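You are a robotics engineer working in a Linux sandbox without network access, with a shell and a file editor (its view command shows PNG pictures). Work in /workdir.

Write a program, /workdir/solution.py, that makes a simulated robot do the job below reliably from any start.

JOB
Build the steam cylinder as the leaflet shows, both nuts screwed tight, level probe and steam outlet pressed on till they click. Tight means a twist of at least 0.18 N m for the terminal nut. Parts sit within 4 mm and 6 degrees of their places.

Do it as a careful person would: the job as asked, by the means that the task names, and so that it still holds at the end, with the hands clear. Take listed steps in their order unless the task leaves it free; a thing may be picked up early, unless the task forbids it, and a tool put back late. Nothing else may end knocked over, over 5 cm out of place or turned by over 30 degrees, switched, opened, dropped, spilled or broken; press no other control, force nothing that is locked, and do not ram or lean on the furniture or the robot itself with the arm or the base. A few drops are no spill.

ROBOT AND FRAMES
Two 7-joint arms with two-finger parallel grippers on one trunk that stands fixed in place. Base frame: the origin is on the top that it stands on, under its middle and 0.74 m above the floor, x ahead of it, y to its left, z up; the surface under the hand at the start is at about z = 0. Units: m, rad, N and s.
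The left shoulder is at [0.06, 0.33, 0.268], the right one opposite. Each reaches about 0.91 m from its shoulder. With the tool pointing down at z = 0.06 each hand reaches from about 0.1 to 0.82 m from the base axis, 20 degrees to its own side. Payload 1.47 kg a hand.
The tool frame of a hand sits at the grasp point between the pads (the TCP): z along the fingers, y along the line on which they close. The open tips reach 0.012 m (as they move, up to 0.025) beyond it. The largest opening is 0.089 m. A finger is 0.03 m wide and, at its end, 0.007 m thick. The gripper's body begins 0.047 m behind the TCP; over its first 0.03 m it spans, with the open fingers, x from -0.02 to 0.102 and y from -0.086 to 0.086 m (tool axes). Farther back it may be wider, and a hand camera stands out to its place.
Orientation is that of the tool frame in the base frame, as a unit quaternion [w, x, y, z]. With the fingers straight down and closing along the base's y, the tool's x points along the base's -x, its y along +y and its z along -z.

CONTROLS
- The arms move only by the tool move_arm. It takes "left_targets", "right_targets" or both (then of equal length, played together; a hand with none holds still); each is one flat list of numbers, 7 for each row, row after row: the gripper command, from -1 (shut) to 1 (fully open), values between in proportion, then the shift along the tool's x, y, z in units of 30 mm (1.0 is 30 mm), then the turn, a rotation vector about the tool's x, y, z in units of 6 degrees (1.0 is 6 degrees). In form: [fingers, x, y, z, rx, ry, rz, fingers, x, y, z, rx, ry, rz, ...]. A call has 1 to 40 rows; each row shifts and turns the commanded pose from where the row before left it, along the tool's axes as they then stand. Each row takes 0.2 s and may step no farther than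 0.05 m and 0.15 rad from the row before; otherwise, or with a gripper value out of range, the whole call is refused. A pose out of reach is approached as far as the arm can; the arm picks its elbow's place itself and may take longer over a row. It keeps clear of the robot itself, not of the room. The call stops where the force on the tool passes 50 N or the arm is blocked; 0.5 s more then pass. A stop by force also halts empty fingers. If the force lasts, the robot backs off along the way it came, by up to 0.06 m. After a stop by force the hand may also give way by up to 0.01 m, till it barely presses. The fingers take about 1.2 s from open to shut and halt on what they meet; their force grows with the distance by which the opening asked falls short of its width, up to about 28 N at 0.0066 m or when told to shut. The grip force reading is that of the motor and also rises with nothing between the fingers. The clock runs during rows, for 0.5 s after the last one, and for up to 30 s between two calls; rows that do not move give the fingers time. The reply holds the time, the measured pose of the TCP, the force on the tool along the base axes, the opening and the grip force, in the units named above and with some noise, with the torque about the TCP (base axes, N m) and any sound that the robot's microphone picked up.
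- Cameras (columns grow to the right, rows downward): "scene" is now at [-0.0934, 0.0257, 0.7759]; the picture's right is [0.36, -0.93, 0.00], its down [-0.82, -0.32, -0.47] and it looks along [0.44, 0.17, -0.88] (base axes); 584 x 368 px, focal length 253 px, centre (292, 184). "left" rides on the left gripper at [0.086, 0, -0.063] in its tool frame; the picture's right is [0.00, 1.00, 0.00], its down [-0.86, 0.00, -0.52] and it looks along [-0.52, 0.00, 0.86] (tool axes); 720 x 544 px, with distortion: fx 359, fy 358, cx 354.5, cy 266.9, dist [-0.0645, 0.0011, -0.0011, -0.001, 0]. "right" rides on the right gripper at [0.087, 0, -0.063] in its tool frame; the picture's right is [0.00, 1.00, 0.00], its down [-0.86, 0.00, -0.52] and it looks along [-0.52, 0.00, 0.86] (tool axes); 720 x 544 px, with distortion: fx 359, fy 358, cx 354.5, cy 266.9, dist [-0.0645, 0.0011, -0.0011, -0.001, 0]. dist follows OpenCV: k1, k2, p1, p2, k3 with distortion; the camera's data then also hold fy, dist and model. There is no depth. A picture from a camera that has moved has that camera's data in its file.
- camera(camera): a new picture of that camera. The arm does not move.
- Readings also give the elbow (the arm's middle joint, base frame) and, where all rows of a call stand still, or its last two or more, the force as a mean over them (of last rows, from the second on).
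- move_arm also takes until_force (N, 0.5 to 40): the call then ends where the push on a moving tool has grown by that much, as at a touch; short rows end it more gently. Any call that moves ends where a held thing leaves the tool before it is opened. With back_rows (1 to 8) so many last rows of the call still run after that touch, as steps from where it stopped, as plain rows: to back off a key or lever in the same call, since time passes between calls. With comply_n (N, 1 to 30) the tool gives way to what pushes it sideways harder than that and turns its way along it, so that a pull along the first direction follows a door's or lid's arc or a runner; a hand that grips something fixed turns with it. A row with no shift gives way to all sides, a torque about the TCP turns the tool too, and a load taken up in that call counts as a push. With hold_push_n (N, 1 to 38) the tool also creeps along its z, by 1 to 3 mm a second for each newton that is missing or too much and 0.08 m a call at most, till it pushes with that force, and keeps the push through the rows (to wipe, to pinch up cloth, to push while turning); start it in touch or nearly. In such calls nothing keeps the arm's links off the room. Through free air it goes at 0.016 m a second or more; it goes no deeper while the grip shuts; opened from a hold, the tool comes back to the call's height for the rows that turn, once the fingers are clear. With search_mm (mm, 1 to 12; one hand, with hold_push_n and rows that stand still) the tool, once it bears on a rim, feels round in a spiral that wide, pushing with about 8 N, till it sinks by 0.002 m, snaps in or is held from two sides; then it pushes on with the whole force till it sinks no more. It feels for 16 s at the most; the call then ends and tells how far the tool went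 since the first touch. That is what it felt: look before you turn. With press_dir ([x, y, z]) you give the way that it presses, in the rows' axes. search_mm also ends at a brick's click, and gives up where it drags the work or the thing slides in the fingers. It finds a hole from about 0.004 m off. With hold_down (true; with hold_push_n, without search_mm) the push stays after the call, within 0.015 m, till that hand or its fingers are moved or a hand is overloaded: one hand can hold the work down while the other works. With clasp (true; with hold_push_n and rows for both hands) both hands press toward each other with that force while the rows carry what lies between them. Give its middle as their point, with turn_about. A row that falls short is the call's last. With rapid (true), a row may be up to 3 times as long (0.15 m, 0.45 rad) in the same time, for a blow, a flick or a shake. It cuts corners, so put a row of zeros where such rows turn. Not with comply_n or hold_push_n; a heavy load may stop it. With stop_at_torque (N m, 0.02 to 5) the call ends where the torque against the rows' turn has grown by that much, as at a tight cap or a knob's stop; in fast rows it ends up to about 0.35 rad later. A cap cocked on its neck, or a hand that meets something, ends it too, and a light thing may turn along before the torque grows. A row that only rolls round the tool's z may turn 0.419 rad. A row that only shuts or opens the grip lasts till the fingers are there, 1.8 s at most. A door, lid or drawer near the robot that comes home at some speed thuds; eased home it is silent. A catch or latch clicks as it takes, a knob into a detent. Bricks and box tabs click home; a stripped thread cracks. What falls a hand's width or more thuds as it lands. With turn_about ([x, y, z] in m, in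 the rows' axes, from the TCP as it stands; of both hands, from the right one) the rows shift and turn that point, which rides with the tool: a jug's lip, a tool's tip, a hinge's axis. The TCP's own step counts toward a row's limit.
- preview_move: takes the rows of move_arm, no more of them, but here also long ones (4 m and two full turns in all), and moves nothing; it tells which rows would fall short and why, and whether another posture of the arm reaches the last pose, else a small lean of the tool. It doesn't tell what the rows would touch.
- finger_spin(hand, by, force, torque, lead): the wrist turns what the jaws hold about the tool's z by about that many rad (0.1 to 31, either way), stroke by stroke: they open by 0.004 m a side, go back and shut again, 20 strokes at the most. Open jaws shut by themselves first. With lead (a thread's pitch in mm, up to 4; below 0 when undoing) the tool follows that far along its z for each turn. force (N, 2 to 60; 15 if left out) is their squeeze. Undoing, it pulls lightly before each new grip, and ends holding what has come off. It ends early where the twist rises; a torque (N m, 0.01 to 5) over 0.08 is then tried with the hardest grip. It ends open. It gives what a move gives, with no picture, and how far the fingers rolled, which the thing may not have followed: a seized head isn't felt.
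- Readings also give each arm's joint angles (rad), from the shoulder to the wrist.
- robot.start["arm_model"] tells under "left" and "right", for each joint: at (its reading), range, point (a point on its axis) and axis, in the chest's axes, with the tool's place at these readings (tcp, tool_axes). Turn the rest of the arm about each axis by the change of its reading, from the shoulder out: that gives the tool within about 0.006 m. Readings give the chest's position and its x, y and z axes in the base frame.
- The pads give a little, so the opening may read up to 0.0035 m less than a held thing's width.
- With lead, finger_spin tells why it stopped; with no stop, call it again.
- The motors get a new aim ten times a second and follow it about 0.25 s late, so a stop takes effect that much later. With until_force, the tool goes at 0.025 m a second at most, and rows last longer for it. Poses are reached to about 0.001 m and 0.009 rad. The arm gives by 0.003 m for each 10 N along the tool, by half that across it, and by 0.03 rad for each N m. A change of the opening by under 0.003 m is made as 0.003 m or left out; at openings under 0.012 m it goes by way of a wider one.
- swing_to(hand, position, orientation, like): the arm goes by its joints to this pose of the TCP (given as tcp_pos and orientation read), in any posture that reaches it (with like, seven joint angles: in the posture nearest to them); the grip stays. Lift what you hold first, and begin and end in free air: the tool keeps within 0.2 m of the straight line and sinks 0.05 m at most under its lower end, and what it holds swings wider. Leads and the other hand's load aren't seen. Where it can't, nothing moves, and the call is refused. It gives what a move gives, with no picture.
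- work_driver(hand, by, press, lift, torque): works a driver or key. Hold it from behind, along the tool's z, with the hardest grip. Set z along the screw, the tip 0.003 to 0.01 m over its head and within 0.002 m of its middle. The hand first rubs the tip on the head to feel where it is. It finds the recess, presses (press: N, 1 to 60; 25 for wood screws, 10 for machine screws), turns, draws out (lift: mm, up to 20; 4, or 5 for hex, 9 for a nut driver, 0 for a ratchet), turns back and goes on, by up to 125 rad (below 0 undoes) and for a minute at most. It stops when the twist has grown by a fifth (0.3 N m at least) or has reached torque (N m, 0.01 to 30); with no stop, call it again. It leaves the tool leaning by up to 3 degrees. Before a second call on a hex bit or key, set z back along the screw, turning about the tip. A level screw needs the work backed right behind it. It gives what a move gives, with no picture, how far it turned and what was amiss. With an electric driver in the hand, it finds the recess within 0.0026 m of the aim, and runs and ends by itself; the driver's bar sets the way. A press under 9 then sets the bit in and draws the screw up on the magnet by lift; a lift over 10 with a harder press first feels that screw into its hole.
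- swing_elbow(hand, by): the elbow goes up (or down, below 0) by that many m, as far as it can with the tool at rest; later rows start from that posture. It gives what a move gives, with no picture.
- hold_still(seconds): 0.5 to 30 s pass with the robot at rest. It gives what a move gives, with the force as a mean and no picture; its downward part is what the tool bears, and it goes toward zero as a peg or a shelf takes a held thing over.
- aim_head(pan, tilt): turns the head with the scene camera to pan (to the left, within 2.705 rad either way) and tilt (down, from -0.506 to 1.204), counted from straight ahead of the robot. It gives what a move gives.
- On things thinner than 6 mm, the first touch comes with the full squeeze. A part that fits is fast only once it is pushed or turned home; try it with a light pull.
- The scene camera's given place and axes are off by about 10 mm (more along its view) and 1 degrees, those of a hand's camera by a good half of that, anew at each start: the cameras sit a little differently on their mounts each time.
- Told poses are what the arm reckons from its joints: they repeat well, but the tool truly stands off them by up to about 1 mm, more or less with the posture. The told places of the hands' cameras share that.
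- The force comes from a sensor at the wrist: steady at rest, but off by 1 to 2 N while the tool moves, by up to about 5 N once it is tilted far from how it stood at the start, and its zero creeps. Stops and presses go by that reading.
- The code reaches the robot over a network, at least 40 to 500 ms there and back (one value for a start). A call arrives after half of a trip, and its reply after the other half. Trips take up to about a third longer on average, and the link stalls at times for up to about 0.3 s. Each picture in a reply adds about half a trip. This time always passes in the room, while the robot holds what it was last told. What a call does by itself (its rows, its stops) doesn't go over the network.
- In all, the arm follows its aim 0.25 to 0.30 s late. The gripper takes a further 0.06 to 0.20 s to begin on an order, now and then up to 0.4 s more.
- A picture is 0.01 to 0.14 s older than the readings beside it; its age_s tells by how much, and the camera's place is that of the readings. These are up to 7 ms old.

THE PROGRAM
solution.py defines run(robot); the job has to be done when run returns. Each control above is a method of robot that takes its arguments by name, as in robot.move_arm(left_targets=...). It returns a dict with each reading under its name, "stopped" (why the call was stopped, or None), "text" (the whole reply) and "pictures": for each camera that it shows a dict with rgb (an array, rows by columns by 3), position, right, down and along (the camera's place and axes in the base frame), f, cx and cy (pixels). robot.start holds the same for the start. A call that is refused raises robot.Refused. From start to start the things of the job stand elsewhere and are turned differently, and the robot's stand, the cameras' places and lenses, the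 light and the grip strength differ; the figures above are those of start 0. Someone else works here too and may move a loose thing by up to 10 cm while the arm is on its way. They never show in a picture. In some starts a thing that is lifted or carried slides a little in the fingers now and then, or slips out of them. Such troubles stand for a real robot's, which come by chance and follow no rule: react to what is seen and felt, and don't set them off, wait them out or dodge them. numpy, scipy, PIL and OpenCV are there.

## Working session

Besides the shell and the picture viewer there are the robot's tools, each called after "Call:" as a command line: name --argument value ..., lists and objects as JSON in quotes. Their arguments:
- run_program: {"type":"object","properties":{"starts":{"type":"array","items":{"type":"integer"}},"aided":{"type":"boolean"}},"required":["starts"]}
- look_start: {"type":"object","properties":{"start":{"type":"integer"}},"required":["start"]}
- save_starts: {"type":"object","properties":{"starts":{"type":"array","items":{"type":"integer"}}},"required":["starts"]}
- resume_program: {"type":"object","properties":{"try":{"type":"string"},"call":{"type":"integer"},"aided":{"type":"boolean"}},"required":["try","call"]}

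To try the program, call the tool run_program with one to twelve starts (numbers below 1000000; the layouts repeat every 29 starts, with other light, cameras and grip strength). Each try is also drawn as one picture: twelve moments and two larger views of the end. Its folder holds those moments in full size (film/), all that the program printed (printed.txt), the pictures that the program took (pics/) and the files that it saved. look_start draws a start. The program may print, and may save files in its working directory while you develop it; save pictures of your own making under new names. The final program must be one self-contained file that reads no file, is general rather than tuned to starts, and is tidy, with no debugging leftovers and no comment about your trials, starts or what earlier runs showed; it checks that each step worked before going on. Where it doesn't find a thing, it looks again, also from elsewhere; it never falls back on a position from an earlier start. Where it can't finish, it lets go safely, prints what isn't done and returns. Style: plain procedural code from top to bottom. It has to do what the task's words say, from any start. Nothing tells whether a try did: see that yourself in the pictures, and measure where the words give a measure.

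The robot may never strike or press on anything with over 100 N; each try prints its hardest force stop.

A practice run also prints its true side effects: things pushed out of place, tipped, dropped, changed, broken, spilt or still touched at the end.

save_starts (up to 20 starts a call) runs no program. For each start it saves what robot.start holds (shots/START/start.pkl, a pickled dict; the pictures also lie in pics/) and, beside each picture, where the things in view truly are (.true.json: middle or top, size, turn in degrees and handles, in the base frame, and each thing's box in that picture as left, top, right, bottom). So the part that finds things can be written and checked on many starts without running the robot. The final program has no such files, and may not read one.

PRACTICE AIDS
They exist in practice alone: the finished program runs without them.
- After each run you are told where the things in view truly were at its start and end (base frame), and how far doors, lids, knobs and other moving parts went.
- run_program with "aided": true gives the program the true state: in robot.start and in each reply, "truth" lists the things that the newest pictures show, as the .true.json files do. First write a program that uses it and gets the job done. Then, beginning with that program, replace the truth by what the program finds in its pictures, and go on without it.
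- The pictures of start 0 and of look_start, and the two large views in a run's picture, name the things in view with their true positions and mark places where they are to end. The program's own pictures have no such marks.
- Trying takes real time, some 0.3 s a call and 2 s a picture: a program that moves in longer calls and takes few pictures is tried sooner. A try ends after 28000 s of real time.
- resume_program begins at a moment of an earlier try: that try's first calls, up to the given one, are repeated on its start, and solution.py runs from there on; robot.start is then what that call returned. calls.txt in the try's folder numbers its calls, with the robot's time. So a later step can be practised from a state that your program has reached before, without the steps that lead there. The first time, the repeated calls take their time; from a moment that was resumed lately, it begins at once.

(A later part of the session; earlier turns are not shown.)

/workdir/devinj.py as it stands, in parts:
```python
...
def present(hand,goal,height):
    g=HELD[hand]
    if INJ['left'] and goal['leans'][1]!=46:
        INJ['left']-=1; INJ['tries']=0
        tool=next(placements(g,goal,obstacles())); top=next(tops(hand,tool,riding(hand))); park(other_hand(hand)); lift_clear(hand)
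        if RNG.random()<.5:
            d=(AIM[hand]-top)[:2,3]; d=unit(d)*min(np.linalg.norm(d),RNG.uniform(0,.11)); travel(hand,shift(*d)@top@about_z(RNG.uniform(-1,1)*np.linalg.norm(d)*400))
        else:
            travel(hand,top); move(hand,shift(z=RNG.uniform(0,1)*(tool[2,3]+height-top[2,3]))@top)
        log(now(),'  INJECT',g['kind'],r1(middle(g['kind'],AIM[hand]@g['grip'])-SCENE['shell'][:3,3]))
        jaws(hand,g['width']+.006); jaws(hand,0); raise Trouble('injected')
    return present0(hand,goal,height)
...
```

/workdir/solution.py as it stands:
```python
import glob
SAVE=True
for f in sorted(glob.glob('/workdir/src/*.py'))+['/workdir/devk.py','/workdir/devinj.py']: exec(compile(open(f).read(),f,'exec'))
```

```bash
cd /workdir && for d in runs/0{19,20,21,22,23,24,25,26,27,28,29,30,31,32}_*; do [ -f $d/log.txt ] && echo "$(basename $d) picks $(grep -c '  grasp' $d/log.txt) drops $(grep -c 'left the tool' $d/calls.log) : $(grep -h 'DROP' $d/log.txt | awk '{printf "%s ",$5}')"; done | sort -t t -k3 -n | awk '{printf "%s; ", $0} END {print ""}' | sed 's/_start/./g; s/picks /p/g; s/drops /d/g'
```

```text
019.0 p5 d0 : ; 020.0 p0 d0 : ; 021.0 p14 d0 : ; 025.0 p0 d0 : ; 032.0 p7 d0 : ; 019.2 p3 d0 : ; 020.2 p0 d0 : ; 021.2 p17 d0 : ; 032.2 p7 d1 : bar ; 020.6 p0 d0 : ; 021.6 p4 d1 : ; 032.6 p1 d0 : ; 020.9 p0 d0 : ; 021.9 p17 d0 : ; 032.9 p10 d3 : strainer bar bar ; 032.30 p8 d2 : bar bar ; 032.33 p9 d1 : bar ; 032.36 p1 d1 : strainer ; 032.39 p6 d2 : bar bar ; 032.40 p6 d0 : ; 032.44 p8 d2 : bar gasket ; 032.45 p4 d0 : ; 032.54 p5 d0 : ; 022.59 p11 d0 : ; 022.62 p13 d1 : ; 022.65 p13 d1 : ; 022.68 p15 d1 : ; 022.69 p62 d3 : ; 022.74 p11 d0 : ; 023.88 p19 d4 : nut nut nut nut ; 024.88 p0 d1 : ; 023.90 p13 d0 : ; 023.91 p22 d2 : nut nut ; 023.92 p16 d0 : ; 023.94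 p19 d0 : ; 023.97 p18 d0 : ; 023.98 p18 d2 : nut nut ; 023.99 p25 d1 : nut ; 023.103 p18 d0 : ; 023.106 p19 d0 : ; 023.112 p19 d1 : bar ; 023.114 p19 d0 : ; 026.124 p17 d0 : ; 027.129 p28 d0 : ; 027.130 p23 d0 : ; 027.131 p31 d0 : ; 026.133 p18 d2 : gasket outlet ; 027.134 p39 d0 : ; 027.136 p33 d1 : bar ; 027.137 p25 d0 : ; 026.142 p17 d0 : ; 026.144 p20 d0 : ; 028.146 p19 d0 : ; 028.152 p19 d0 : ; 028.158 p17 d0 : ; 028.159 p25 d5 : bar gasket nut probe outlet ; 028.160 p18 d1 : nut ; 028.161 p18 d0 : ; 028.163 p19 d0 : ; 028.165 p19 d0 : ; 028.166 p21 d1 : nut ; 028.167 p3 d0 : ; 028.168 p17 d0 : ; 028.169 p18 d0 : ; 029.175 p20 d1 : probe ; 029.178 p21 d1 : probe ; 029.181 p19 d0 : ; 029.184 p22 d0 : ; 029.185 p19 d0 : ; 029.186 p13 d0 : ; 029.190 p18 d0 : ; 029.193 p21 d0 : ; 029.196 p18 d1 : gasket ; 029.199 p19 d0 : ; 029.201 p21 d2 : strainer bar ; 029.202 p0 d0 : ; 031.204 p19 d0 : ; 031.207 p20 d0 : ; 031.210 p22 d1 : strainer ; 031.213 p19 d0 : ; 031.214 p23 d2 : strainer probe ; 031.215 p20 d0 : ; 031.219 p19 d1 : outlet ; 031.220 p17 d0 : ; 031.222 p18 d0 : ; 031.228 p18 d1 : nut ; 031.230 p7 d2 : bar gasket ; 031.231 p19 d0 : ; 
```

```bash
cd /workdir && grep -B6 -A3 "left the tool" runs/032_start39/calls.log | cut -c1-250; grep -B3 -A1 "left the tool" runs/032_start30/calls.log | cut -c1-250
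```

```text
 286.2   28 #138 move_ r  p [225.1, 22.9, 197.5] y-90 l-30 q [72, -30, -11, 160, 21, 24, -47] F [0.5, 0.4, -0.6] w 0.0889 
 287.9   28 #139 move_ r  p [225.4, 23.1, 197.2] y-90 l-30 q [72, -29, -11, 160, 21, 24, -47] F [0.1, 0.2, -0.5] w 0.0395 
 292.8   28 #140 move_ r {'until_force': 8} p [225.7, 23.2, 93.1] y-90 l-30 q [117, -13, -48, 160, 61, 2, -83] F [0.4, 0.2, -0.3] w 0.0395 
 292.8   28 #141 camera right
 296.0   29 #142 move_ r {'until_force': 4} p [225.6, 22.5, 47.5] y-90 l-30 q [162, -34, -93, 157, 67, -21, -100] F [0.0, 0.1, -0.5] w 0.0395 
 297.5   29 #143 move_ r  p [225.5, 22.5, 47.5] y-90 l-30 q [162, -34, -93, 157, 67, -21, -100] F [0.1, 0.1, -0.5] w 0.0258 
 299.5   29 #144 move_ r {'until_force': 15} p [225.6, 22.1, 77.2] y-90 l-30 q [140, -14, -70, 157, 75, -2, -98] F [0.3, 0.0, -0.6] w 0.0 stopped in row 7 (right hand): the held thing left the tool; the commanded pose is now the measured one
 300.5   29 #145 move_ r  p [225.5, 22.2, 77.2] y-90 l-30 q [140, -14, -70, 157, 75, -2, -98] F [0.3, -0.1, -0.5] w 0.0 
 301.7   29 #146 move_ r  p [225.5, 22.2, 77.2] y-90 l-30 q [140, -14, -70, 157, 75, -2, -98] F [0.3, 0.0, -0.5] w 0.008 
 307.2   29 #147 move_ r {'until_force': 15} p [225.8, 22.7, 196.9] y-90 l-30 q [72, -29, -11, 160, 22, 24, -47] F [0.5, -0.1, -0.7] w 0.008 
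--
 378.1   42 #180 camera right
 381.4   42 #181 move_ r {'until_force': 4} p [226.7, 21.3, 47.2] y-90 l-30 q [94, 3, -25, 152, 105, 12, -123] F [0.2, -0.1, -0.6] w 0.0399 
 382.9   42 #182 move_ r  p [226.7, 21.3, 47.3] y-90 l-30 q [94, 3, -25, 152, 105, 12, -123] F [0.1, -0.2, -0.4] w 0.0258 
 384.8   42 #183 move_ r {'until_force': 15} p [226.7, 21.4, 77.0] y-90 l-30 q [94, -5, -24, 156, 87, 8, -106] F [0.3, -0.1, -1.0] w 0.0258 
 388.1   42 #184 move_ r  p [226.3, 21.7, 289.2] y-90 l-30 q [61, -37, -2, 149, 20, 43, -43] F [-0.1, -0.1, -0.8] w 0.0258 
 392.2   42 #185 swing r  p [445.6, -222.8, 288.4] y90 l-30 q [28, -5, 2, 114, -25, 87, 125] F [0.3, 0.5, 0.8] w 0.0258 
 394.3   42 #186 move_ r  p [445.1, -222.2, 119.9] y90 l-30 q [27, 7, 2, 129, -30, 63, 137] F [0.3, 0.1, 1.2] w 0.0 heard: thud | stopped in row 7 (right hand): the held thing left the tool; the commanded pose is now the measured one
 395.1   42 #187 move_ r  p [444.6, -222.3, 120.2] y90 l-30 q [27, 6, 2, 129, -30, 63, 137] F [0.5, 0.4, 1.1] w 0.0 
 396.9   42 #188 move_ r  p [444.7, -222.3, 120.2] y90 l-30 q [27, 6, 2, 129, -30, 63, 137] F [0.5, 0.3, 1.1] w 0.008 
 398.9   42 #189 move_ r  p [444.7, -222.0, 289.8] y90 l-30 q [27, -5, 3, 114, -25, 87, 125] F [0.7, 0.2, 1.0] w 0.008 
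 341.3   35 #163 camera left
 344.6   35 #164 move_ l {'until_force': 4} p [225.7, 77.1, 48.1] y-270 l25 q [60, 6, 3, 143, -14, 55, -16] F [-0.3, -0.1, 1.1] w 0.0402 
 346.0   35 #165 move_ l  p [225.7, 77.1, 48.1] y-270 l25 q [60, 6, 3, 143, -14, 55, -16] F [-0.2, -0.1, 1.2] w 0.0261 
 349.1   35 #166 move_ l {'until_force': 15} p [225.5, 76.7, 114.4] y-270 l25 q [60, -4, 4, 140, -11, 67, -19] F [-0.3, -0.1, 1.0] w 0.0 stopped in row 14 (left hand): the held thing left the tool; the commanded pose is now the measured one
 349.9   35 #167 move_ l  p [225.5, 76.8, 114.4] y-270 l25 q [60, -4, 4, 140, -11, 67, -19] F [-0.2, -0.3, 0.8] w 0.0 
--
 437.4   52 #208 move_ r {'until_force': 4} p [226.5, 72.5, 46.5] y-90 l-30 q [73, 10, -1, 144, 100, 10, -116] F [-0.2, 0.2, 0.5] w 0.0398 
 438.8   52 #209 move_ r  p [226.3, 72.7, 46.5] y-90 l-30 q [74, 10, -1, 144, 102, 9, -118] F [-0.1, 0.3, 0.6] w 0.0261 
 443.1   52 #210 move_ r {'until_force': 15} p [226.0, 72.8, 136.4] y-90 l-30 q [69, -9, 1, 152, 51, 13, -69] F [-0.2, 0.3, 0.1] w 0.0261 
 445.1   53 #211 move_ r  p [226.6, 72.4, 286.6] y-90 l-30 q [58, -27, 4, 142, 24, 40, -43] F [-0.3, 0.3, 0.0] w 0.0 heard: thud | stopped in row 6 (right hand): the held thing left the tool; the commanded pose is now the measured one
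 445.9   53 #212 move_ r  p [226.7, 72.4, 286.6] y-90 l-30 q [58, -27, 4, 142, 25, 40, -44] F [-0.3, 0.5, 0.0] w 0.0 
```

```bash
cd /workdir && for r in 028 029 031 032; do echo == $r; for d in runs/${r}_*; do awk '/STEP/{s=$6} s=="bar" && /  grasp/{printf "%s %s %s z%s pad%s | ",$5,$6,$7,$10,$18} s=="bar" && / grip v/{printf "(dz %s) ",$10} s=="bar" && /DROP/{printf "DROP "} END{print ""}' $d/log.txt; done; done | sed 's/right/R/g; s/left/L/g; s/\]//g' | cut -c1-230
```

```text
== 028
R y-90 l-30 z47.2 pad19.8 | (dz -1.0) R y-90 l0 z38.3 pad21.3 | (dz -1.7) 
R y-90 l-30 z47.2 pad19.8 | (dz -0.4) R y-90 l0 z38.4 pad21.3 | (dz -0.8) 
R y-90 l-30 z47.2 pad19.8 | (dz 0.8) R y-90 l0 z38.3 pad21.3 | (dz -0.9) 
R y-90 l-30 z47.2 pad19.8 | (dz 4.2) R y-90 l0 z38.4 pad21.3 | DROP R y-90 l0 z38.4 pad21.3 | (dz -1.7) 
R y-90 l-30 z47.2 pad19.8 | (dz -1.5) R y-90 l0 z38.3 pad21.3 | (dz -0.9) 
L y90 l25 z48.0 pad19.8 | (dz 0.1) R y-90 l0 z38.4 pad21.3 | (dz -0.8) 
R y-90 l-30 z47.2 pad19.8 | (dz -0.9) R y-90 l0 z38.3 pad21.3 | (dz -0.8) 
R y-90 l-30 z47.2 pad19.8 | (dz -0.8) R y-90 l0 z38.3 pad21.3 | (dz 0.9) 
R y-90 l-30 z47.2 pad19.8 | (dz 0.4) R y-90 l0 z38.3 pad21.3 | (dz 0.6) 

R y-90 l-30 z47.2 pad19.8 | (dz 2.0) R y-90 l0 z38.3 pad21.3 | (dz 0.4) 
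R y-90 l-30 z47.2 pad19.8 | (dz -1.4) R y-90 l0 z38.4 pad21.3 | (dz -1.7) 
== 029
R y-90 l-30 z47.2 pad19.8 | (dz 4.9) R y-90 l0 z38.3 pad21.3 | (dz -0.3) 
R y-90 l-30 z47.2 pad19.8 | (dz -2.6) R y-90 l0 z38.3 pad21.3 | (dz -1.9) 
R y-90 l-30 z47.2 pad19.8 | (dz 0.8) R y-90 l0 z38.3 pad21.3 | (dz -2.3) 
R y-90 l-30 z47.2 pad19.8 | (dz -2.0) R y-90 l0 z38.3 pad21.3 | (dz -0.8) 
R y-90 l-30 z47.2 pad19.8 | (dz 0.8) R y-90 l0 z38.4 pad21.3 | (dz -1.2) 
R y-90 l-30 z47.2 pad19.8 | (dz -0.5) R y-90 l0 z38.4 pad21.3 | (dz -1.8) 
R y-90 l-30 z47.2 pad19.8 | (dz -1.7) R y-90 l0 z38.3 pad21.3 | (dz -2.0) 
R y-90 l-30 z47.2 pad19.8 | (dz -1.9) R y-90 l0 z38.4 pad21.3 | (dz -0.5) 
L y90 l25 z52.6 pad19.8 | (dz 0.5) R y-90 l0 z38.3 pad21.3 | (dz -1.9) 
R y-90 l-30 z47.2 pad19.8 | (dz 4.7) R y-90 l0 z38.3 pad21.3 | (dz -0.9) 
L y-270 l25 z48.0 pad19.8 | (dz -1.0) R y-90 l0 z38.4 pad21.3 | DROP R y-92 l0 z38.4 pad21.3 | (dz -1.3) 

== 031
R y-90 l-30 z47.2 pad19.8 | (dz -2.0) R y-90 l0 z38.3 pad21.3 | (dz -1.9) 
L y-90 l-30 z47.2 pad19.8 | (dz 0.7) R y-90 l0 z38.3 pad21.3 | (dz -0.6) 
R y-90 l-30 z47.2 pad19.8 | (dz 3.6) R y-90 l0 z38.4 pad21.3 | (dz -1.0) 
L y-270 l25 z48.0 pad19.8 | (dz -0.4) R y-90 l0 z38.4 pad21.3 | (dz -1.4) 
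R y-90 l-30 z47.2 pad19.8 | (dz 1.7) R y-90 l0 z38.4 pad21.3 | (dz -1.1) 
R y-90 l-30 z47.2 pad19.8 | (dz 1.5) R y-89 l0 z38.3 pad21.3 | (dz -0.6) 
R y-90 l-30 z47.2 pad19.8 | (dz 1.7) R y-89 l0 z38.3 pad21.3 | (dz 0.3) 
L y90 l25 z47.9 pad19.8 | (dz -1.7) R y-90 l0 z38.3 pad21.3 | (dz -1.4) 
R y-90 l-30 z47.2 pad19.8 | (dz 0.6) R y-90 l0 z38.3 pad21.3 | (dz -1.2) 
R y-90 l-30 z47.2 pad19.8 | (dz -0.7) R y-90 l0 z38.3 pad21.3 | (dz -1.6) 
R y-90 l-30 z47.2 pad19.8 | DROP R y-90 l-30 z47.2 pad19.8 | (dz -1.1) R y-90 l0 z38.3 pad21.3 | (dz 0.9) 
R y-90 l-30 z47.2 pad19.8 | (dz -2.3) R y-90 l0 z38.4 pad21.3 | (dz -1.4) 
== 032
L y-270 l25 z47.9 pad19.8 | (dz -0.9) R y-90 l0 z38.3 pad21.3 | R y-89 l0 z38.3 pad21.3 | (dz -0.4) 
R y-90 l-30 z47.2 pad19.8 | (dz -1.9) R y-90 l0 z38.3 pad21.3 | DROP R y-90 l0 z38.3 pad21.3 | (dz -1.5) 
L y-270 l25 z48.0 pad19.8 | DROP R y-90 l-30 z47.2 pad19.8 | DROP R y-90 l-30 z47.2 pad19.8 | (dz -1.2) R y-90 l0 z38.3 pad21.3 | (dz 0.4) 
L y-90 l-30 z47.2 pad19.8 | DROP R y-90 l0 z38.3 pad21.3 | L y89 l0 z39.8 pad19.8 | (dz -0.6) R y-90 l0 z38.3 pad21.3 | L y-270 l0 z161.8 pad24.6 | (dz 0.0) R y-90 l0 z42.3 pad22.3 | 

R y-90 l-30 z47.2 pad19.8 | DROP R y-90 l-30 z47.2 pad19.8 | DROP R y-91 l0 z38.3 pad21.3 | 
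L y90 l25 z48.0 pad19.8 | (dz -0.8) R y-90 l0 z38.3 pad21.3 | (dz -1.1) 
R y-90 l-30 z47.2 pad19.8 | DROP R y-91 l0 z38.3 pad21.3 | (dz -0.9) 

R y-90 l-30 z47.2 pad19.8 | (dz -1.1) R y-90 l0 z38.3 pad21.3 | 

R y-90 l-30 z47.2 pad19.8 | DROP R y-90 l0 z38.4 pad21.3 | L y50 l0 z30.3 pad22.3 | DROP L y-231 l0 z38.3 pad21.3 | L y-253 l0 z38.3 pad21.3 | L y-270 l0 z141.1 pad21.3 | (dz 0.0) 
```

```bash
cd /workdir && sed -i "s/tool=next(placements(g,goal,obstacles()))/tool=next(placements(dict(g,grip=g['planned']),goal,obstacles()))/" devinj.py && cat build.py && python3 build.py && cp final.py solution.py && python3 -c "
import ast;ast.parse(open('solution.py').read())" && wc solution.py; python3 -m pyflakes solution.py 2>&1 | head
```

```text
import glob,re
s='\n\n\n'.join(open(f).read().strip('\n') for f in sorted(glob.glob('/workdir/src/*.py')))+'\n'
open('/workdir/final.py','w').write(s)
 1699 10179 80048 solution.py
python3.13: No module named pyflakes
```

Call:
run_program --starts '[232,233,234,235,236,237,238,239,240,241,242,243]'

```text
start 232: the program ran to its end; ended at 1698 s after 817 calls; force stops 0; side effects: none; picture: runs/033_start232/film.png
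truly, at the start (base frame, m): tall strainer middle [0.457, -0.158, 0.066], turned 125.0 degrees; electrode middle [0.43, 0.018, 0.092], turned -90.0 degrees; electrode middle [0.43, -0.047, 0.092], turned -90.0 degrees; spacer bar middle [0.225, 0.18, 0.027], turned -90.0 degrees; rim gasket middle [0.27, 0.37, 0.025], turned -90.0 degrees; cylinder lid middle [0.44, 0.37, 0.024], turned -90.0 degrees; sealing washer middle [0.32, 0.02, 0.024], turned -90.0 degrees; sealing washer middle [0.32, -0.04, 0.024], turned -90.0 degrees; terminal nut middle [0.197, 0.081, 0.019], turned -178.0 degrees; terminal nut middle [0.278, -0.028, 0.019], turned -131.0 degrees; level probe middle [0.197, -0.082, 0.02], turned 41.0 degrees; steam outlet middle [0.209, -0.143, 0.027], turned 124.0 degrees; cylinder shell middle [0.355, 0.18, 0.081], turned -90.0 degrees; cylinder kit board middle [0.355, 0.18, 0.024], turned -90.0 degrees; cylinder leaflet middle [0.642, 0.385, 0.133], turned -90.0 degrees; blue work t-shirt middle [0.358, -0.358, 0.048], its own corners (two of the hem, then the upper outer ends) [[0.349, -0.265, 0.009], [0.377, -0.368, 0.006], [0.228, -0.277, 0.016], [0.417, -0.289, 0.005]], the middle of its top edge [0.326, -0.467, 0.009], 12% lying open
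truly, at the end (base frame, m): electrode middle [0.355, 0.23, 0.104], turned -91.0 degrees; electrode middle [0.355, 0.13, 0.104], turned -91.0 degrees; rim gasket middle [0.356, 0.18, 0.14], turned -127.0 degrees; cylinder lid middle [0.355, 0.18, 0.154], turned -90.0 degrees; sealing washer middle [0.355, 0.13, 0.164], turned -49.0 degrees; sealing washer middle [0.355, 0.23, 0.164], turned -48.0 degrees; terminal nut middle [0.355, 0.23, 0.174], turned 157.0 degrees; terminal nut middle [0.355, 0.13, 0.174], turned -107.0 degrees; level probe middle [0.307, 0.18, 0.15], turned 117.0 degrees; steam outlet middle [0.355, 0.18, 0.173], turned -102.0 degrees; blue work t-shirt middle [0.358, -0.358, 0.048], its own corners (two of the hem, then the upper outer ends) [[0.349, -0.265, 0.009], [0.377, -0.368, 0.006], [0.228, -0.277, 0.016], [0.417, -0.289, 0.005]], the middle of its top edge [0.326, -0.467, 0.009], 12% lying open; white laundry tote middle [0.335, -0.366, 0.038], turned -180.0 degrees; red lead middle [0.381, 0.651, 0.003]; yellow lead middle [0.381, 0.698, 0.003]; green lead middle [0.381, 0.745, 0.003]; blue lead middle [0.381, 0.791, 0.003]
Setback: the fingers missed the nut
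The steam cylinder is built.

start 233: the program ran to its end; ended at 849 s after 374 calls; force stops 0; side effects: none; picture: runs/033_start233/film.png
truly, at the start (base frame, m): tall strainer middle [0.459, 0.012, 0.066], turned 2.0 degrees; electrode middle [0.43, -0.032, 0.092], turned -90.0 degrees; electrode middle [0.43, -0.097, 0.092], turned -90.0 degrees; spacer bar middle [0.225, 0.13, 0.027], turned -90.0 degrees; rim gasket middle [0.27, 0.32, 0.025], turned -90.0 degrees; cylinder lid middle [0.44, 0.32, 0.024], turned -90.0 degrees; sealing washer middle [0.32, -0.03, 0.024], turned -90.0 degrees; sealing washer middle [0.32, -0.09, 0.024], turned -90.0 degrees; terminal nut middle [0.286, -0.208, 0.019], turned -99.0 degrees; terminal nut middle [0.174, 0.098, 0.013], turned 75.0 degrees; level probe middle [0.291, -0.264, 0.02], turned 64.0 degrees; steam outlet middle [0.195, -0.13, 0.027], turned -143.0 degrees; cylinder leaflet middle [0.637, 0.345, 0.133], turned -90.0 degrees; cylinder shell middle [0.355, 0.13, 0.081], turned -90.0 degrees; red lead middle [0.381, 0.601, 0.003]; yellow lead middle [0.381, 0.648, 0.003]
truly, at the end (base frame, m): tall strainer middle [0.698, 0.067, 0.015], turned 3.0 degrees; electrode middle [0.43, -0.032, 0.092], turned -90.0 degrees; electrode middle [0.43, -0.097, 0.092], turned -90.0 degrees; spacer bar middle [0.225, 0.13, 0.027], turned -90.0 degrees; rim gasket middle [0.27, 0.32, 0.025], turned -90.0 degrees; cylinder lid middle [0.44, 0.32, 0.024], turned -90.0 degrees; sealing washer middle [0.32, -0.03, 0.024], turned -90.0 degrees; sealing washer middle [0.32, -0.09, 0.024], turned -90.0 degrees; terminal nut middle [0.286, -0.208, 0.019], turned -99.0 degrees; terminal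 nut middle [0.174, 0.098, 0.013], turned 75.0 degrees; level probe middle [0.291, -0.264, 0.02], turned 64.0 degrees; steam outlet middle [0.195, -0.13, 0.027], turned -143.0 degrees; blue work t-shirt middle [0.358, -0.408, 0.048], its own corners (two of the hem, then the upper outer ends) [[0.349, -0.315, 0.009], [0.377, -0.418, 0.006], [0.228, -0.327, 0.016], [0.417, -0.339, 0.005]], the middle of its top edge [0.326, -0.517, 0.009], 12% lying open; white laundry tote middle [0.335, -0.416, 0.038], turned -180.0 degrees; red plug middle [0.224, 0.588, 0.007], turned -90.0 degrees; red lead middle [0.381, 0.601, 0.003]
Setback: the right hand was stopped: stopped in row 6 (right hand): the held thing left the tool; the commanded pose is now the measured one
Setback: no way was found to grip the strainer
Setback: no way was found to grip the strainer
Setback: no way was found to grip the strainer
Setback: no way was found to grip the strainer
Setback: no way was found to grip the strainer
Setback: no way was found to grip the strainer
Setback: no way was found to grip the strainer
Not done: strainer, electrode, electrode, bar, gasket, lid, washer, washer, nut, nut, probe, outlet

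start 234: the program ran to its end; ended at 1841 s after 1109 calls; force stops 0; side effects: none; picture: runs/033_start234/film.png
truly, at the start (base frame, m): tall strainer middle [0.397, -0.123, 0.066], turned -64.0 degrees; electrode middle [0.43, 0.018, 0.092], turned -90.0 degrees; electrode middle [0.43, -0.047, 0.092], turned -90.0 degrees; spacer bar middle [0.225, 0.18, 0.027], turned -90.0 degrees; rim gasket middle [0.27, 0.37, 0.025], turned -90.0 degrees; cylinder lid middle [0.44, 0.37, 0.024], turned -90.0 degrees; sealing washer middle [0.32, 0.02, 0.024], turned -90.0 degrees; sealing washer middle [0.32, -0.04, 0.024], turned -90.0 degrees; terminal nut middle [0.217, -0.179, 0.019], turned -109.0 degrees; terminal nut middle [0.187, 0.075, 0.019], turned -145.0 degrees; level probe middle [0.201, -0.062, 0.02], turned -38.0 degrees; steam outlet middle [0.224, -0.014, 0.027], turned -84.0 degrees; cylinder shell middle [0.355, 0.18, 0.081], turned -90.0 degrees; cylinder leaflet middle [0.641, 0.384, 0.133], turned -89.0 degrees; cylinder kit board middle [0.355, 0.18, 0.024], turned -90.0 degrees; blue work t-shirt middle [0.358, -0.358, 0.048], its own corners (two of the hem, then the upper outer ends) [[0.349, -0.265, 0.009], [0.377, -0.368, 0.006], [0.228, -0.277, 0.016], [0.417, -0.289, 0.005]], the middle of its top edge [0.326, -0.467, 0.009], 12% lying open
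truly, at the end (base frame, m): electrode middle [0.355, 0.13, 0.104], turned -91.0 degrees; electrode middle [0.355, 0.23, 0.104], turned -91.0 degrees; rim gasket middle [0.356, 0.181, 0.14], turned -125.0 degrees; cylinder lid middle [0.356, 0.18, 0.154], turned -90.0 degrees; sealing washer middle [0.355, 0.23, 0.164], turned -58.0 degrees; sealing washer middle [0.356, 0.13, 0.164], turned -81.0 degrees; terminal nut middle [0.355, 0.13, 0.174], turned -158.0 degrees; terminal nut middle [0.355, 0.23, 0.174], turned 172.0 degrees; level probe middle [0.308, 0.18, 0.15], turned 33.0 degrees; steam outlet middle [0.356, 0.18, 0.173], turned 128.0 degrees; blue work t-shirt middle [0.358, -0.358, 0.048], its own corners (two of the hem, then the upper outer ends) [[0.349, -0.265, 0.009], [0.377, -0.368, 0.006], [0.228, -0.277, 0.016], [0.417, -0.289, 0.005]], the middle of its top edge [0.326, -0.467, 0.009], 12% lying open; white laundry tote middle [0.335, -0.366, 0.038], turned -180.0 degrees; red lead middle [0.381, 0.651, 0.003]; yellow lead middle [0.381, 0.698, 0.003]; green lead middle [0.381, 0.745, 0.003]; blue lead middle [0.381, 0.791, 0.003]
Setback: the left hand was stopped: stopped in row 6 (left hand): the held thing left the tool; the commanded pose is now the measured one
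Setback: the nut is no longer where it was
Setback: the left hand was stopped: stopped (left hand): the held thing left the tool; the commanded pose is now the measured one
Setback: the right hand was stopped: stopped in row 7 (right hand): the held thing left the tool; the commanded pose is now the measured one
The steam cylinder is built.

start 235: the program ran to its end; ended at 1991 s after 803 calls; force stops 0; side effects: none; picture: runs/033_start235/film.png
truly, at the start (base frame, m): tall strainer middle [0.47, -0.087, 0.066], turned 16.0 degrees; electrode middle [0.43, 0.018, 0.092], turned -90.0 degrees; electrode middle [0.43, -0.047, 0.092], turned -90.0 degrees; spacer bar middle [0.225, 0.18, 0.027], turned -90.0 degrees; rim gasket middle [0.27, 0.37, 0.025], turned -90.0 degrees; cylinder lid middle [0.44, 0.37, 0.024], turned -90.0 degrees; sealing washer middle [0.32, 0.02, 0.024], turned -90.0 degrees; sealing washer middle [0.32, -0.04, 0.024], turned -90.0 degrees; terminal nut middle [0.273, 0.05, 0.019], turned -9.0 degrees; terminal nut middle [0.227, -0.167, 0.019], turned -71.0 degrees; level probe middle [0.171, -0.126, 0.008], turned -161.0 degrees; steam outlet middle [0.206, 0.072, 0.027], turned -106.0 degrees; blue work t-shirt middle [0.358, -0.358, 0.048], its own corners (two of the hem, then the upper outer ends) [[0.349, -0.265, 0.009], [0.377, -0.368, 0.006], [0.228, -0.277, 0.016], [0.417, -0.289, 0.005]], the middle of its top edge [0.326, -0.467, 0.009], 12% lying open; cylinder shell middle [0.355, 0.18, 0.081], turned -90.0 degrees; white laundry tote middle [0.335, -0.366, 0.038], turned -180.0 degrees; cylinder kit board middle [0.355, 0.18, 0.024], turned -90.0 degrees
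truly, at the end (base frame, m): cylinder lid middle [0.355, 0.18, 0.154], turned -90.0 degrees; terminal nut middle [0.355, 0.23, 0.174], turned 24.0 degrees; terminal nut middle [0.354, 0.13, 0.174], turned -79.0 degrees; level probe middle [0.171, -0.126, 0.008], turned -161.0 degrees; steam outlet middle [0.206, 0.072, 0.027], turned -106.0 degrees; blue work t-shirt middle [0.358, -0.358, 0.048], its own corners (two of the hem, then the upper outer ends) [[0.349, -0.265, 0.009], [0.377, -0.368, 0.006], [0.228, -0.277, 0.016], [0.417, -0.289, 0.005]], the middle of its top edge [0.326, -0.467, 0.009], 12% lying open; white laundry tote middle [0.335, -0.366, 0.038], turned -180.0 degrees; red lead middle [0.381, 0.651, 0.003]; yellow lead middle [0.381, 0.698, 0.003]; green lead middle [0.381, 0.745, 0.003]; blue lead middle [0.381, 0.791, 0.003]
Setback: the fingers missed the nut
Setback: no way was found to grip the probe
Setback: no way was found to grip the probe
Setback: no way was found to grip the probe
Setback: no way was found to grip the probe
Setback: no way was found to grip the probe
Setback: no way was found to grip the probe
Setback: no way was found to grip the probe
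Setback: no way was found to grip the probe
Not done: probe, outlet

start 236: the program ran to its end; ended at 1811 s after 831 calls; force stops 0; side effects: none; picture: runs/033_start236/film.png
truly, at the start (base frame, m): tall strainer middle [0.5, -0.022, 0.066], turned -155.0 degrees; electrode middle [0.43, 0.068, 0.092], turned -90.0 degrees; electrode middle [0.43, 0.003, 0.092], turned -90.0 degrees; spacer bar middle [0.225, 0.23, 0.027], turned -90.0 degrees; rim gasket middle [0.27, 0.42, 0.025], turned -90.0 degrees; cylinder lid middle [0.44, 0.42, 0.024], turned -90.0 degrees; sealing washer middle [0.32, 0.07, 0.024], turned -90.0 degrees; sealing washer middle [0.32, 0.01, 0.024], turned -90.0 degrees; terminal nut middle [0.212, 0.108, 0.019], turned -131.0 degrees; terminal nut middle [0.157, 0.004, 0.007], turned -44.0 degrees; level probe middle [0.295, -0.097, 0.02], turned 86.0 degrees; steam outlet middle [0.198, -0.057, 0.027], turned 62.0 degrees; cylinder shell middle [0.355, 0.23, 0.081], turned -90.0 degrees; blue work t-shirt middle [0.358, -0.308, 0.048], its own corners (two of the hem, then the upper outer ends) [[0.349, -0.215, 0.009], [0.377, -0.318, 0.006], [0.228, -0.227, 0.016], [0.417, -0.239, 0.005]], the middle of its top edge [0.326, -0.417, 0.009], 12% lying open; cylinder leaflet middle [0.644, 0.403, 0.133], turned -89.0 degrees; cylinder kit board middle [0.355, 0.23, 0.024], turned -90.0 degrees
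truly, at the end (base frame, m): electrode middle [0.356, 0.28, 0.104], turned -91.0 degrees; electrode middle [0.355, 0.18, 0.104], turned -91.0 degrees; cylinder lid middle [0.356, 0.23, 0.154], turned -90.0 degrees; sealing washer middle [0.356, 0.28, 0.164], turned -54.0 degrees; terminal nut middle [0.355, 0.28, 0.174], turned -83.0 degrees; terminal nut middle [0.355, 0.18, 0.174], turned 8.0 degrees; level probe middle [0.308, 0.23, 0.15], turned -9.0 degrees; steam outlet middle [0.356, 0.23, 0.173], turned -112.0 degrees; blue work t-shirt middle [0.358, -0.308, 0.048], its own corners (two of the hem, then the upper outer ends) [[0.349, -0.215, 0.009], [0.377, -0.318, 0.006], [0.228, -0.227, 0.016], [0.417, -0.239, 0.005]], the middle of its top edge [0.326, -0.417, 0.009], 12% lying open; red plug middle [0.224, 0.688, 0.007], turned -90.0 degrees; red plug middle [0.224, 0.712, 0.007], turned -90.0 degrees; red lead middle [0.381, 0.701, 0.003]; white laundry tote middle [0.335, -0.316, 0.038], turned -180.0 degrees; yellow plug middle [0.224, 0.735, 0.007], turned -90.0 degrees; yellow lead middle [0.381, 0.748, 0.003]; yellow plug middle [0.224, 0.759, 0.007], turned -90.0 degrees
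The steam cylinder is built.

start 237: the program ran to its end; ended at 1828 s after 851 calls; force stops 0; side effects: none; picture: runs/033_start237/film.png
truly, at the start (base frame, m): tall strainer middle [0.362, -0.268, 0.066], turned 14.0 degrees; electrode middle [0.43, -0.032, 0.092], turned -90.0 degrees; electrode middle [0.43, -0.097, 0.092], turned -90.0 degrees; spacer bar middle [0.225, 0.13, 0.027], turned -90.0 degrees; rim gasket middle [0.27, 0.32, 0.025], turned -90.0 degrees; cylinder lid middle [0.44, 0.32, 0.024], turned -90.0 degrees; sealing washer middle [0.32, -0.03, 0.024], turned -90.0 degrees; sealing washer middle [0.32, -0.09, 0.024], turned -90.0 degrees; terminal nut middle [0.244, 0.027, 0.019], turned 41.0 degrees; terminal nut middle [0.21, -0.072, 0.019], turned -89.0 degrees; level probe middle [0.31, -0.23, 0.02], turned -35.0 degrees; steam outlet middle [0.179, -0.141, 0.022], turned 63.0 degrees; cylinder shell middle [0.355, 0.13, 0.081], turned -90.0 degrees; cylinder kit board middle [0.355, 0.13, 0.024], turned -90.0 degrees; blue work t-shirt middle [0.358, -0.408, 0.048], its own corners (two of the hem, then the upper outer ends) [[0.349, -0.315, 0.009], [0.377, -0.419, 0.006], [0.228, -0.328, 0.016], [0.417, -0.339, 0.005]], the middle of its top edge [0.325, -0.517, 0.009], 12% lying open; white laundry tote middle [0.335, -0.416, 0.038], turned -180.0 degrees
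truly, at the end (base frame, m): electrode middle [0.354, 0.181, 0.104], turned -90.0 degrees; electrode middle [0.355, 0.081, 0.104], turned -91.0 degrees; rim gasket middle [0.355, 0.13, 0.14], turned -107.0 degrees; cylinder lid middle [0.355, 0.13, 0.154], turned -89.0 degrees; sealing washer middle [0.354, 0.18, 0.164], turned -59.0 degrees; sealing washer middle [0.355, 0.08, 0.164], turned -78.0 degrees; terminal nut middle [0.355, 0.081, 0.174], turned 101.0 degrees; terminal nut middle [0.354, 0.181, 0.174], turned -41.0 degrees; level probe middle [0.307, 0.13, 0.15], turned 58.0 degrees; steam outlet middle [0.355, 0.13, 0.173], turned -100.0 degrees; blue work t-shirt middle [0.358, -0.408, 0.048], its own corners (two of the hem, then the upper outer ends) [[0.349, -0.315, 0.009], [0.377, -0.419, 0.006], [0.228, -0.328, 0.016], [0.417, -0.339, 0.005]], the middle of its top edge [0.325, -0.517, 0.009], 12% lying open; white laundry tote middle [0.335, -0.416, 0.038], turned -180.0 degrees; red lead middle [0.381, 0.6, 0.003]; yellow lead middle [0.381, 0.648, 0.003]; green lead middle [0.381, 0.694, 0.003]; blue lead middle [0.381, 0.741, 0.003]
Setback: the left hand was stopped: stopped in row 6 (left hand): the held thing left the tool; the commanded pose is now the measured one
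Setback: the nut has slipped
The steam cylinder is built.

start 238: the program ran to its end; ended at 1401 s after 779 calls; force stops 0; side effects: none; picture: runs/033_start238/film.png
truly, at the start (base frame, m): tall strainer middle [0.497, -0.056, 0.066], turned 8.0 degrees; electrode middle [0.43, 0.018, 0.092], turned -90.0 degrees; electrode middle [0.43, -0.047, 0.092], turned -90.0 degrees; spacer bar middle [0.225, 0.18, 0.027], turned -90.0 degrees; rim gasket middle [0.27, 0.37, 0.025], turned -90.0 degrees; cylinder lid middle [0.44, 0.37, 0.024], turned -90.0 degrees; sealing washer middle [0.32, 0.02, 0.024], turned -90.0 degrees; sealing washer middle [0.32, -0.04, 0.024], turned -90.0 degrees; terminal nut middle [0.34, -0.17, 0.019], turned 167.0 degrees; terminal nut middle [0.26, -0.117, 0.019], turned 177.0 degrees; level probe middle [0.216, -0.168, 0.02], turned -8.0 degrees; steam outlet middle [0.273, -0.2, 0.027], turned 177.0 degrees; cylinder shell middle [0.355, 0.18, 0.081], turned -90.0 degrees; cylinder kit board middle [0.355, 0.18, 0.024], turned -90.0 degrees; cylinder leaflet middle [0.638, 0.382, 0.133], turned -90.0 degrees; blue work t-shirt middle [0.358, -0.358, 0.048], its own corners (two of the hem, then the upper outer ends) [[0.349, -0.265, 0.009], [0.377, -0.368, 0.006], [0.228, -0.277, 0.016], [0.417, -0.289, 0.005]], the middle of its top edge [0.326, -0.467, 0.009], 12% lying open
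truly, at the end (base frame, m): electrode middle [0.355, 0.13, 0.104], turned -91.0 degrees; electrode middle [0.355, 0.23, 0.104], turned -90.0 degrees; rim gasket middle [0.356, 0.18, 0.14], turned -126.0 degrees; cylinder lid middle [0.356, 0.18, 0.154], turned -90.0 degrees; sealing washer middle [0.355, 0.13, 0.164], turned -72.0 degrees; sealing washer middle [0.355, 0.23, 0.164], turned -78.0 degrees; terminal nut middle [0.355, 0.23, 0.174], turned -161.0 degrees; terminal nut middle [0.355, 0.13, 0.174], turned -150.0 degrees; level probe middle [0.307, 0.18, 0.151], turned 10.0 degrees; steam outlet middle [0.356, 0.18, 0.173], turned -90.0 degrees; blue work t-shirt middle [0.358, -0.358, 0.048], its own corners (two of the hem, then the upper outer ends) [[0.349, -0.265, 0.009], [0.377, -0.368, 0.006], [0.228, -0.277, 0.016], [0.417, -0.289, 0.005]], the middle of its top edge [0.326, -0.467, 0.009], 12% lying open; white laundry tote middle [0.335, -0.366, 0.038], turned -180.0 degrees; red lead middle [0.381, 0.651, 0.003]; yellow lead middle [0.381, 0.698, 0.003]; green lead middle [0.381, 0.745, 0.003]; blue lead middle [0.381, 0.791, 0.003]
Setback: the strainer has slipped
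The steam cylinder is built.

start 239: the program ran to its end; ended at 1610 s after 923 calls; force stops 0; side effects: none; picture: runs/033_start239/film.png
truly, at the start (base frame, m): tall strainer middle [0.581, 0.075, 0.015], turned -89.0 degrees; electrode middle [0.43, 0.018, 0.092], turned -90.0 degrees; electrode middle [0.43, -0.047, 0.092], turned -90.0 degrees; spacer bar middle [0.225, 0.18, 0.027], turned -90.0 degrees; rim gasket middle [0.27, 0.37, 0.025], turned -90.0 degrees; cylinder lid middle [0.44, 0.37, 0.024], turned -90.0 degrees; sealing washer middle [0.32, 0.02, 0.024], turned -90.0 degrees; sealing washer middle [0.32, -0.04, 0.024], turned -90.0 degrees; terminal nut middle [0.222, -0.161, 0.019], turned -97.0 degrees; terminal nut middle [0.283, -0.173, 0.019], turned -112.0 degrees; level probe middle [0.337, -0.078, 0.02], turned -61.0 degrees; steam outlet middle [0.225, 0.017, 0.027], turned -81.0 degrees; cylinder shell middle [0.355, 0.18, 0.081], turned -90.0 degrees; cylinder kit board middle [0.355, 0.18, 0.024], turned -90.0 degrees; cylinder leaflet middle [0.641, 0.367, 0.133], turned -91.0 degrees; blue work t-shirt middle [0.358, -0.358, 0.048], its own corners (two of the hem, then the upper outer ends) [[0.349, -0.265, 0.009], [0.377, -0.369, 0.006], [0.228, -0.278, 0.016], [0.417, -0.289, 0.005]], the middle of its top edge [0.325, -0.467, 0.009], 12% lying open
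truly, at the end (base frame, m): electrode middle [0.356, 0.13, 0.104], turned -91.0 degrees; electrode middle [0.356, 0.231, 0.104], turned -90.0 degrees; rim gasket middle [0.357, 0.18, 0.14], turned -138.0 degrees; cylinder lid middle [0.357, 0.18, 0.154], turned -90.0 degrees; sealing washer middle [0.356, 0.23, 0.164], turned -36.0 degrees; sealing washer middle [0.357, 0.13, 0.164], turned -79.0 degrees; terminal nut middle [0.356, 0.13, 0.174], turned -61.0 degrees; terminal nut middle [0.356, 0.231, 0.174], turned -87.0 degrees; level probe middle [0.308, 0.18, 0.15], turned 120.0 degrees; steam outlet middle [0.357, 0.18, 0.173], turned 4.0 degrees; blue work t-shirt middle [0.358, -0.358, 0.048], its own corners (two of the hem, then the upper outer ends) [[0.349, -0.265, 0.009], [0.377, -0.369, 0.006], [0.228, -0.278, 0.016], [0.417, -0.289, 0.005]], the middle of its top edge [0.325, -0.467, 0.009], 12% lying open; white laundry tote middle [0.335, -0.366, 0.038], turned -180.0 degrees; red lead middle [0.381, 0.65, 0.003]; yellow lead middle [0.381, 0.698, 0.003]; green lead middle [0.381, 0.744, 0.003]; blue lead middle [0.381, 0.791, 0.003]
Setback: the outlet has slipped
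Setback: the left hand was stopped: stopped in row 8 (left hand): the held thing left the tool; the commanded pose is now the measured one
The steam cylinder is built.

start 240: the program ran to its end; ended at 1399 s after 776 calls; force stops 0; side effects: none; picture: runs/033_start240/film.png
truly, at the start (base frame, m): tall strainer middle [0.396, -0.134, 0.066], turned 178.0 degrees; electrode middle [0.43, 0.018, 0.092], turned -90.0 degrees; electrode middle [0.43, -0.047, 0.092], turned -90.0 degrees; spacer bar middle [0.225, 0.18, 0.027], turned -90.0 degrees; rim gasket middle [0.27, 0.37, 0.025], turned -90.0 degrees; cylinder lid middle [0.44, 0.37, 0.024], turned -90.0 degrees; sealing washer middle [0.32, 0.02, 0.024], turned -90.0 degrees; sealing washer middle [0.32, -0.04, 0.024], turned -90.0 degrees; terminal nut middle [0.2, -0.073, 0.019], turned 36.0 degrees; terminal nut middle [0.314, -0.157, 0.019], turned 34.0 degrees; level probe middle [0.288, 0.004, 0.02], turned 0.0 degrees; steam outlet middle [0.189, 0.043, 0.026], turned -39.0 degrees; blue work t-shirt middle [0.358, -0.358, 0.048], its own corners (two of the hem, then the upper outer ends) [[0.349, -0.265, 0.009], [0.377, -0.368, 0.006], [0.228, -0.277, 0.016], [0.417, -0.289, 0.005]], the middle of its top edge [0.326, -0.467, 0.009], 12% lying open; cylinder shell middle [0.355, 0.18, 0.081], turned -90.0 degrees; white laundry tote middle [0.335, -0.366, 0.038], turned -180.0 degrees; cylinder kit board middle [0.355, 0.18, 0.024], turned -90.0 degrees
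truly, at the end (base frame, m): electrode middle [0.356, 0.23, 0.104], turned -91.0 degrees; electrode middle [0.355, 0.13, 0.104], turned -91.0 degrees; rim gasket middle [0.356, 0.18, 0.14], turned -133.0 degrees; cylinder lid middle [0.355, 0.18, 0.154], turned -90.0 degrees; sealing washer middle [0.356, 0.23, 0.164], turned -84.0 degrees; sealing washer middle [0.355, 0.13, 0.164], turned -98.0 degrees; terminal nut middle [0.355, 0.13, 0.174], turned 80.0 degrees; terminal nut middle [0.356, 0.23, 0.174], turned 59.0 degrees; level probe middle [0.307, 0.18, 0.15], turned 53.0 degrees; steam outlet middle [0.355, 0.18, 0.173], turned -109.0 degrees; blue work t-shirt middle [0.358, -0.358, 0.048], its own corners (two of the hem, then the upper outer ends) [[0.349, -0.265, 0.009], [0.377, -0.368, 0.006], [0.228, -0.277, 0.016], [0.417, -0.289, 0.005]], the middle of its top edge [0.326, -0.467, 0.009], 12% lying open; white laundry tote middle [0.335, -0.366, 0.038], turned -180.0 degrees; red lead middle [0.381, 0.651, 0.003]; yellow lead middle [0.381, 0.698, 0.003]; green lead middle [0.381, 0.745, 0.003]; blue lead middle [0.381, 0.791, 0.003]
Setback: the left hand was stopped: stopped (left hand): the held thing left the tool; the commanded pose is now the measured one
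The steam cylinder is built.

start 241: the program ran to its end; ended at 1296 s after 754 calls; force stops 0; side effects: none; picture: runs/033_start241/film.png
truly, at the start (base frame, m): tall strainer middle [0.431, -0.197, 0.066], turned -156.0 degrees; electrode middle [0.43, 0.018, 0.092], turned -90.0 degrees; electrode middle [0.43, -0.047, 0.092], turned -90.0 degrees; spacer bar middle [0.225, 0.18, 0.027], turned -90.0 degrees; rim gasket middle [0.27, 0.37, 0.025], turned -90.0 degrees; cylinder lid middle [0.44, 0.37, 0.024], turned -90.0 degrees; sealing washer middle [0.32, 0.02, 0.024], turned -90.0 degrees; sealing washer middle [0.32, -0.04, 0.024], turned -90.0 degrees; terminal nut middle [0.221, -0.114, 0.019], turned 11.0 degrees; terminal nut middle [0.258, -0.062, 0.019], turned 165.0 degrees; level probe middle [0.217, -0.157, 0.02], turned 55.0 degrees; steam outlet middle [0.328, -0.083, 0.027], turned -103.0 degrees; cylinder shell middle [0.355, 0.18, 0.081], turned -90.0 degrees; cylinder kit board middle [0.355, 0.18, 0.024], turned -90.0 degrees; cylinder leaflet middle [0.637, 0.395, 0.133], turned -90.0 degrees; blue work t-shirt middle [0.358, -0.358, 0.048], its own corners (two of the hem, then the upper outer ends) [[0.349, -0.265, 0.009], [0.377, -0.368, 0.006], [0.228, -0.277, 0.016], [0.417, -0.289, 0.005]], the middle of its top edge [0.326, -0.467, 0.009], 12% lying open
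truly, at the end (base frame, m): electrode middle [0.356, 0.129, 0.104], turned -90.0 degrees; electrode middle [0.356, 0.229, 0.104], turned -90.0 degrees; rim gasket middle [0.356, 0.18, 0.14], turned -126.0 degrees; cylinder lid middle [0.355, 0.179, 0.154], turned -90.0 degrees; sealing washer middle [0.356, 0.129, 0.164], turned -84.0 degrees; sealing washer middle [0.356, 0.229, 0.164], turned -94.0 degrees; terminal nut middle [0.356, 0.229, 0.174], turned 50.0 degrees; terminal nut middle [0.356, 0.129, 0.174], turned -159.0 degrees; level probe middle [0.307, 0.179, 0.151], turned 12.0 degrees; steam outlet middle [0.355, 0.179, 0.173], turned -96.0 degrees; blue work t-shirt middle [0.358, -0.358, 0.048], its own corners (two of the hem, then the upper outer ends) [[0.349, -0.265, 0.009], [0.377, -0.368, 0.006], [0.228, -0.277, 0.016], [0.417, -0.289, 0.005]], the middle of its top edge [0.326, -0.467, 0.009], 12% lying open; white laundry tote middle [0.335, -0.366, 0.038], turned -180.0 degrees; red lead middle [0.381, 0.651, 0.003]; yellow lead middle [0.381, 0.698, 0.003]; green lead middle [0.381, 0.745, 0.003]; blue lead middle [0.381, 0.791, 0.003]
The steam cylinder is built.

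start 242: the program ran to its end; ended at 1463 s after 813 calls; force stops 0; side effects: none; picture: runs/033_start242/film.png
truly, at the start (base frame, m): tall strainer middle [0.499, -0.017, 0.066], turned -151.0 degrees; electrode middle [0.43, -0.082, 0.092], turned -90.0 degrees; electrode middle [0.43, -0.147, 0.092], turned -90.0 degrees; spacer bar middle [0.225, 0.08, 0.027], turned -90.0 degrees; rim gasket middle [0.27, 0.27, 0.025], turned -90.0 degrees; cylinder lid middle [0.44, 0.27, 0.024], turned -90.0 degrees; sealing washer middle [0.32, -0.08, 0.024], turned -90.0 degrees; sealing washer middle [0.32, -0.14, 0.024], turned -90.0 degrees; terminal nut middle [0.279, -0.235, 0.019], turned -163.0 degrees; terminal nut middle [0.307, -0.037, 0.019], turned -61.0 degrees; level probe middle [0.217, -0.294, 0.02], turned -2.0 degrees; steam outlet middle [0.132, -0.134, 0.015], turned -177.0 degrees; cylinder shell middle [0.355, 0.08, 0.081], turned -90.0 degrees; blue work t-shirt middle [0.358, -0.458, 0.048], its own corners (two of the hem, then the upper outer ends) [[0.349, -0.365, 0.009], [0.377, -0.468, 0.006], [0.228, -0.377, 0.016], [0.417, -0.389, 0.005]], the middle of its top edge [0.326, -0.567, 0.009], 12% lying open; cylinder kit board middle [0.355, 0.08, 0.024], turned -90.0 degrees; white laundry tote middle [0.335, -0.466, 0.038], turned -180.0 degrees
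truly, at the end (base frame, m): electrode middle [0.355, 0.13, 0.104], turned -90.0 degrees; electrode middle [0.355, 0.03, 0.104], turned -91.0 degrees; rim gasket middle [0.356, 0.08, 0.14], turned -50.0 degrees; cylinder lid middle [0.355, 0.08, 0.154], turned -90.0 degrees; sealing washer middle [0.355, 0.13, 0.164], turned -56.0 degrees; sealing washer middle [0.355, 0.03, 0.164], turned -79.0 degrees; terminal nut middle [0.355, 0.03, 0.174], turned -147.0 degrees; terminal nut middle [0.355, 0.13, 0.174], turned 121.0 degrees; level probe middle [0.307, 0.08, 0.15], turned 39.0 degrees; steam outlet middle [0.355, 0.08, 0.173], turned 28.0 degrees; blue work t-shirt middle [0.358, -0.458, 0.048], its own corners (two of the hem, then the upper outer ends) [[0.349, -0.365, 0.009], [0.377, -0.468, 0.006], [0.228, -0.377, 0.016], [0.417, -0.389, 0.005]], the middle of its top edge [0.326, -0.567, 0.009], 12% lying open; white laundry tote middle [0.335, -0.466, 0.038], turned -180.0 degrees; red lead middle [0.381, 0.551, 0.003]; yellow lead middle [0.381, 0.598, 0.003]; green lead middle [0.381, 0.645, 0.003]; blue lead middle [0.381, 0.691, 0.003]
The steam cylinder is built.

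start 243: the program ran to its end; ended at 1432 s after 811 calls; force stops 0; side effects: none; picture: runs/033_start243/film.png
truly, at the start (base frame, m): tall strainer middle [0.52, -0.15, 0.066], turned -167.0 degrees; electrode middle [0.43, -0.082, 0.092], turned -90.0 degrees; electrode middle [0.43, -0.147, 0.092], turned -90.0 degrees; spacer bar middle [0.225, 0.08, 0.027], turned -90.0 degrees; rim gasket middle [0.27, 0.27, 0.025], turned -90.0 degrees; cylinder lid middle [0.44, 0.27, 0.024], turned -90.0 degrees; sealing washer middle [0.32, -0.08, 0.024], turned -90.0 degrees; sealing washer middle [0.32, -0.14, 0.024], turned -90.0 degrees; terminal nut middle [0.177, -0.273, 0.012], turned -62.0 degrees; terminal nut middle [0.207, -0.063, 0.019], turned -117.0 degrees; level probe middle [0.254, -0.308, 0.02], turned 15.0 degrees; steam outlet middle [0.245, -0.247, 0.027], turned 143.0 degrees; cylinder shell middle [0.355, 0.08, 0.081], turned -90.0 degrees; cylinder kit board middle [0.355, 0.08, 0.024], turned -90.0 degrees; blue work t-shirt middle [0.358, -0.458, 0.048], its own corners (two of the hem, then the upper outer ends) [[0.349, -0.365, 0.009], [0.377, -0.468, 0.006], [0.228, -0.377, 0.016], [0.417, -0.389, 0.005]], the middle of its top edge [0.326, -0.567, 0.009], 12% lying open; cylinder leaflet middle [0.637, 0.295, 0.133], turned -90.0 degrees
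truly, at the end (base frame, m): electrode middle [0.355, 0.131, 0.104], turned -90.0 degrees; electrode middle [0.355, 0.03, 0.104], turned -91.0 degrees; rim gasket middle [0.355, 0.081, 0.14], turned -65.0 degrees; cylinder lid middle [0.355, 0.08, 0.154], turned -90.0 degrees; sealing washer middle [0.355, 0.031, 0.164], turned -80.0 degrees; sealing washer middle [0.354, 0.13, 0.164], turned -47.0 degrees; terminal nut middle [0.355, 0.031, 0.174], turned -104.0 degrees; terminal nut middle [0.355, 0.131, 0.174], turned -87.0 degrees; level probe middle [0.307, 0.08, 0.15], turned 75.0 degrees; steam outlet middle [0.355, 0.08, 0.173], turned -23.0 degrees; blue work t-shirt middle [0.358, -0.458, 0.048], its own corners (two of the hem, then the upper outer ends) [[0.349, -0.365, 0.009], [0.377, -0.468, 0.006], [0.228, -0.377, 0.016], [0.417, -0.389, 0.005]], the middle of its top edge [0.326, -0.567, 0.009], 12% lying open; white laundry tote middle [0.335, -0.466, 0.038], turned -180.0 degrees; yellow plug middle [0.224, 0.585, 0.007], turned -90.0 degrees; yellow plug middle [0.224, 0.609, 0.007], turned -90.0 degrees; red lead middle [0.381, 0.551, 0.003]; yellow lead middle [0.381, 0.598, 0.003]
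The steam cylinder is built.
```

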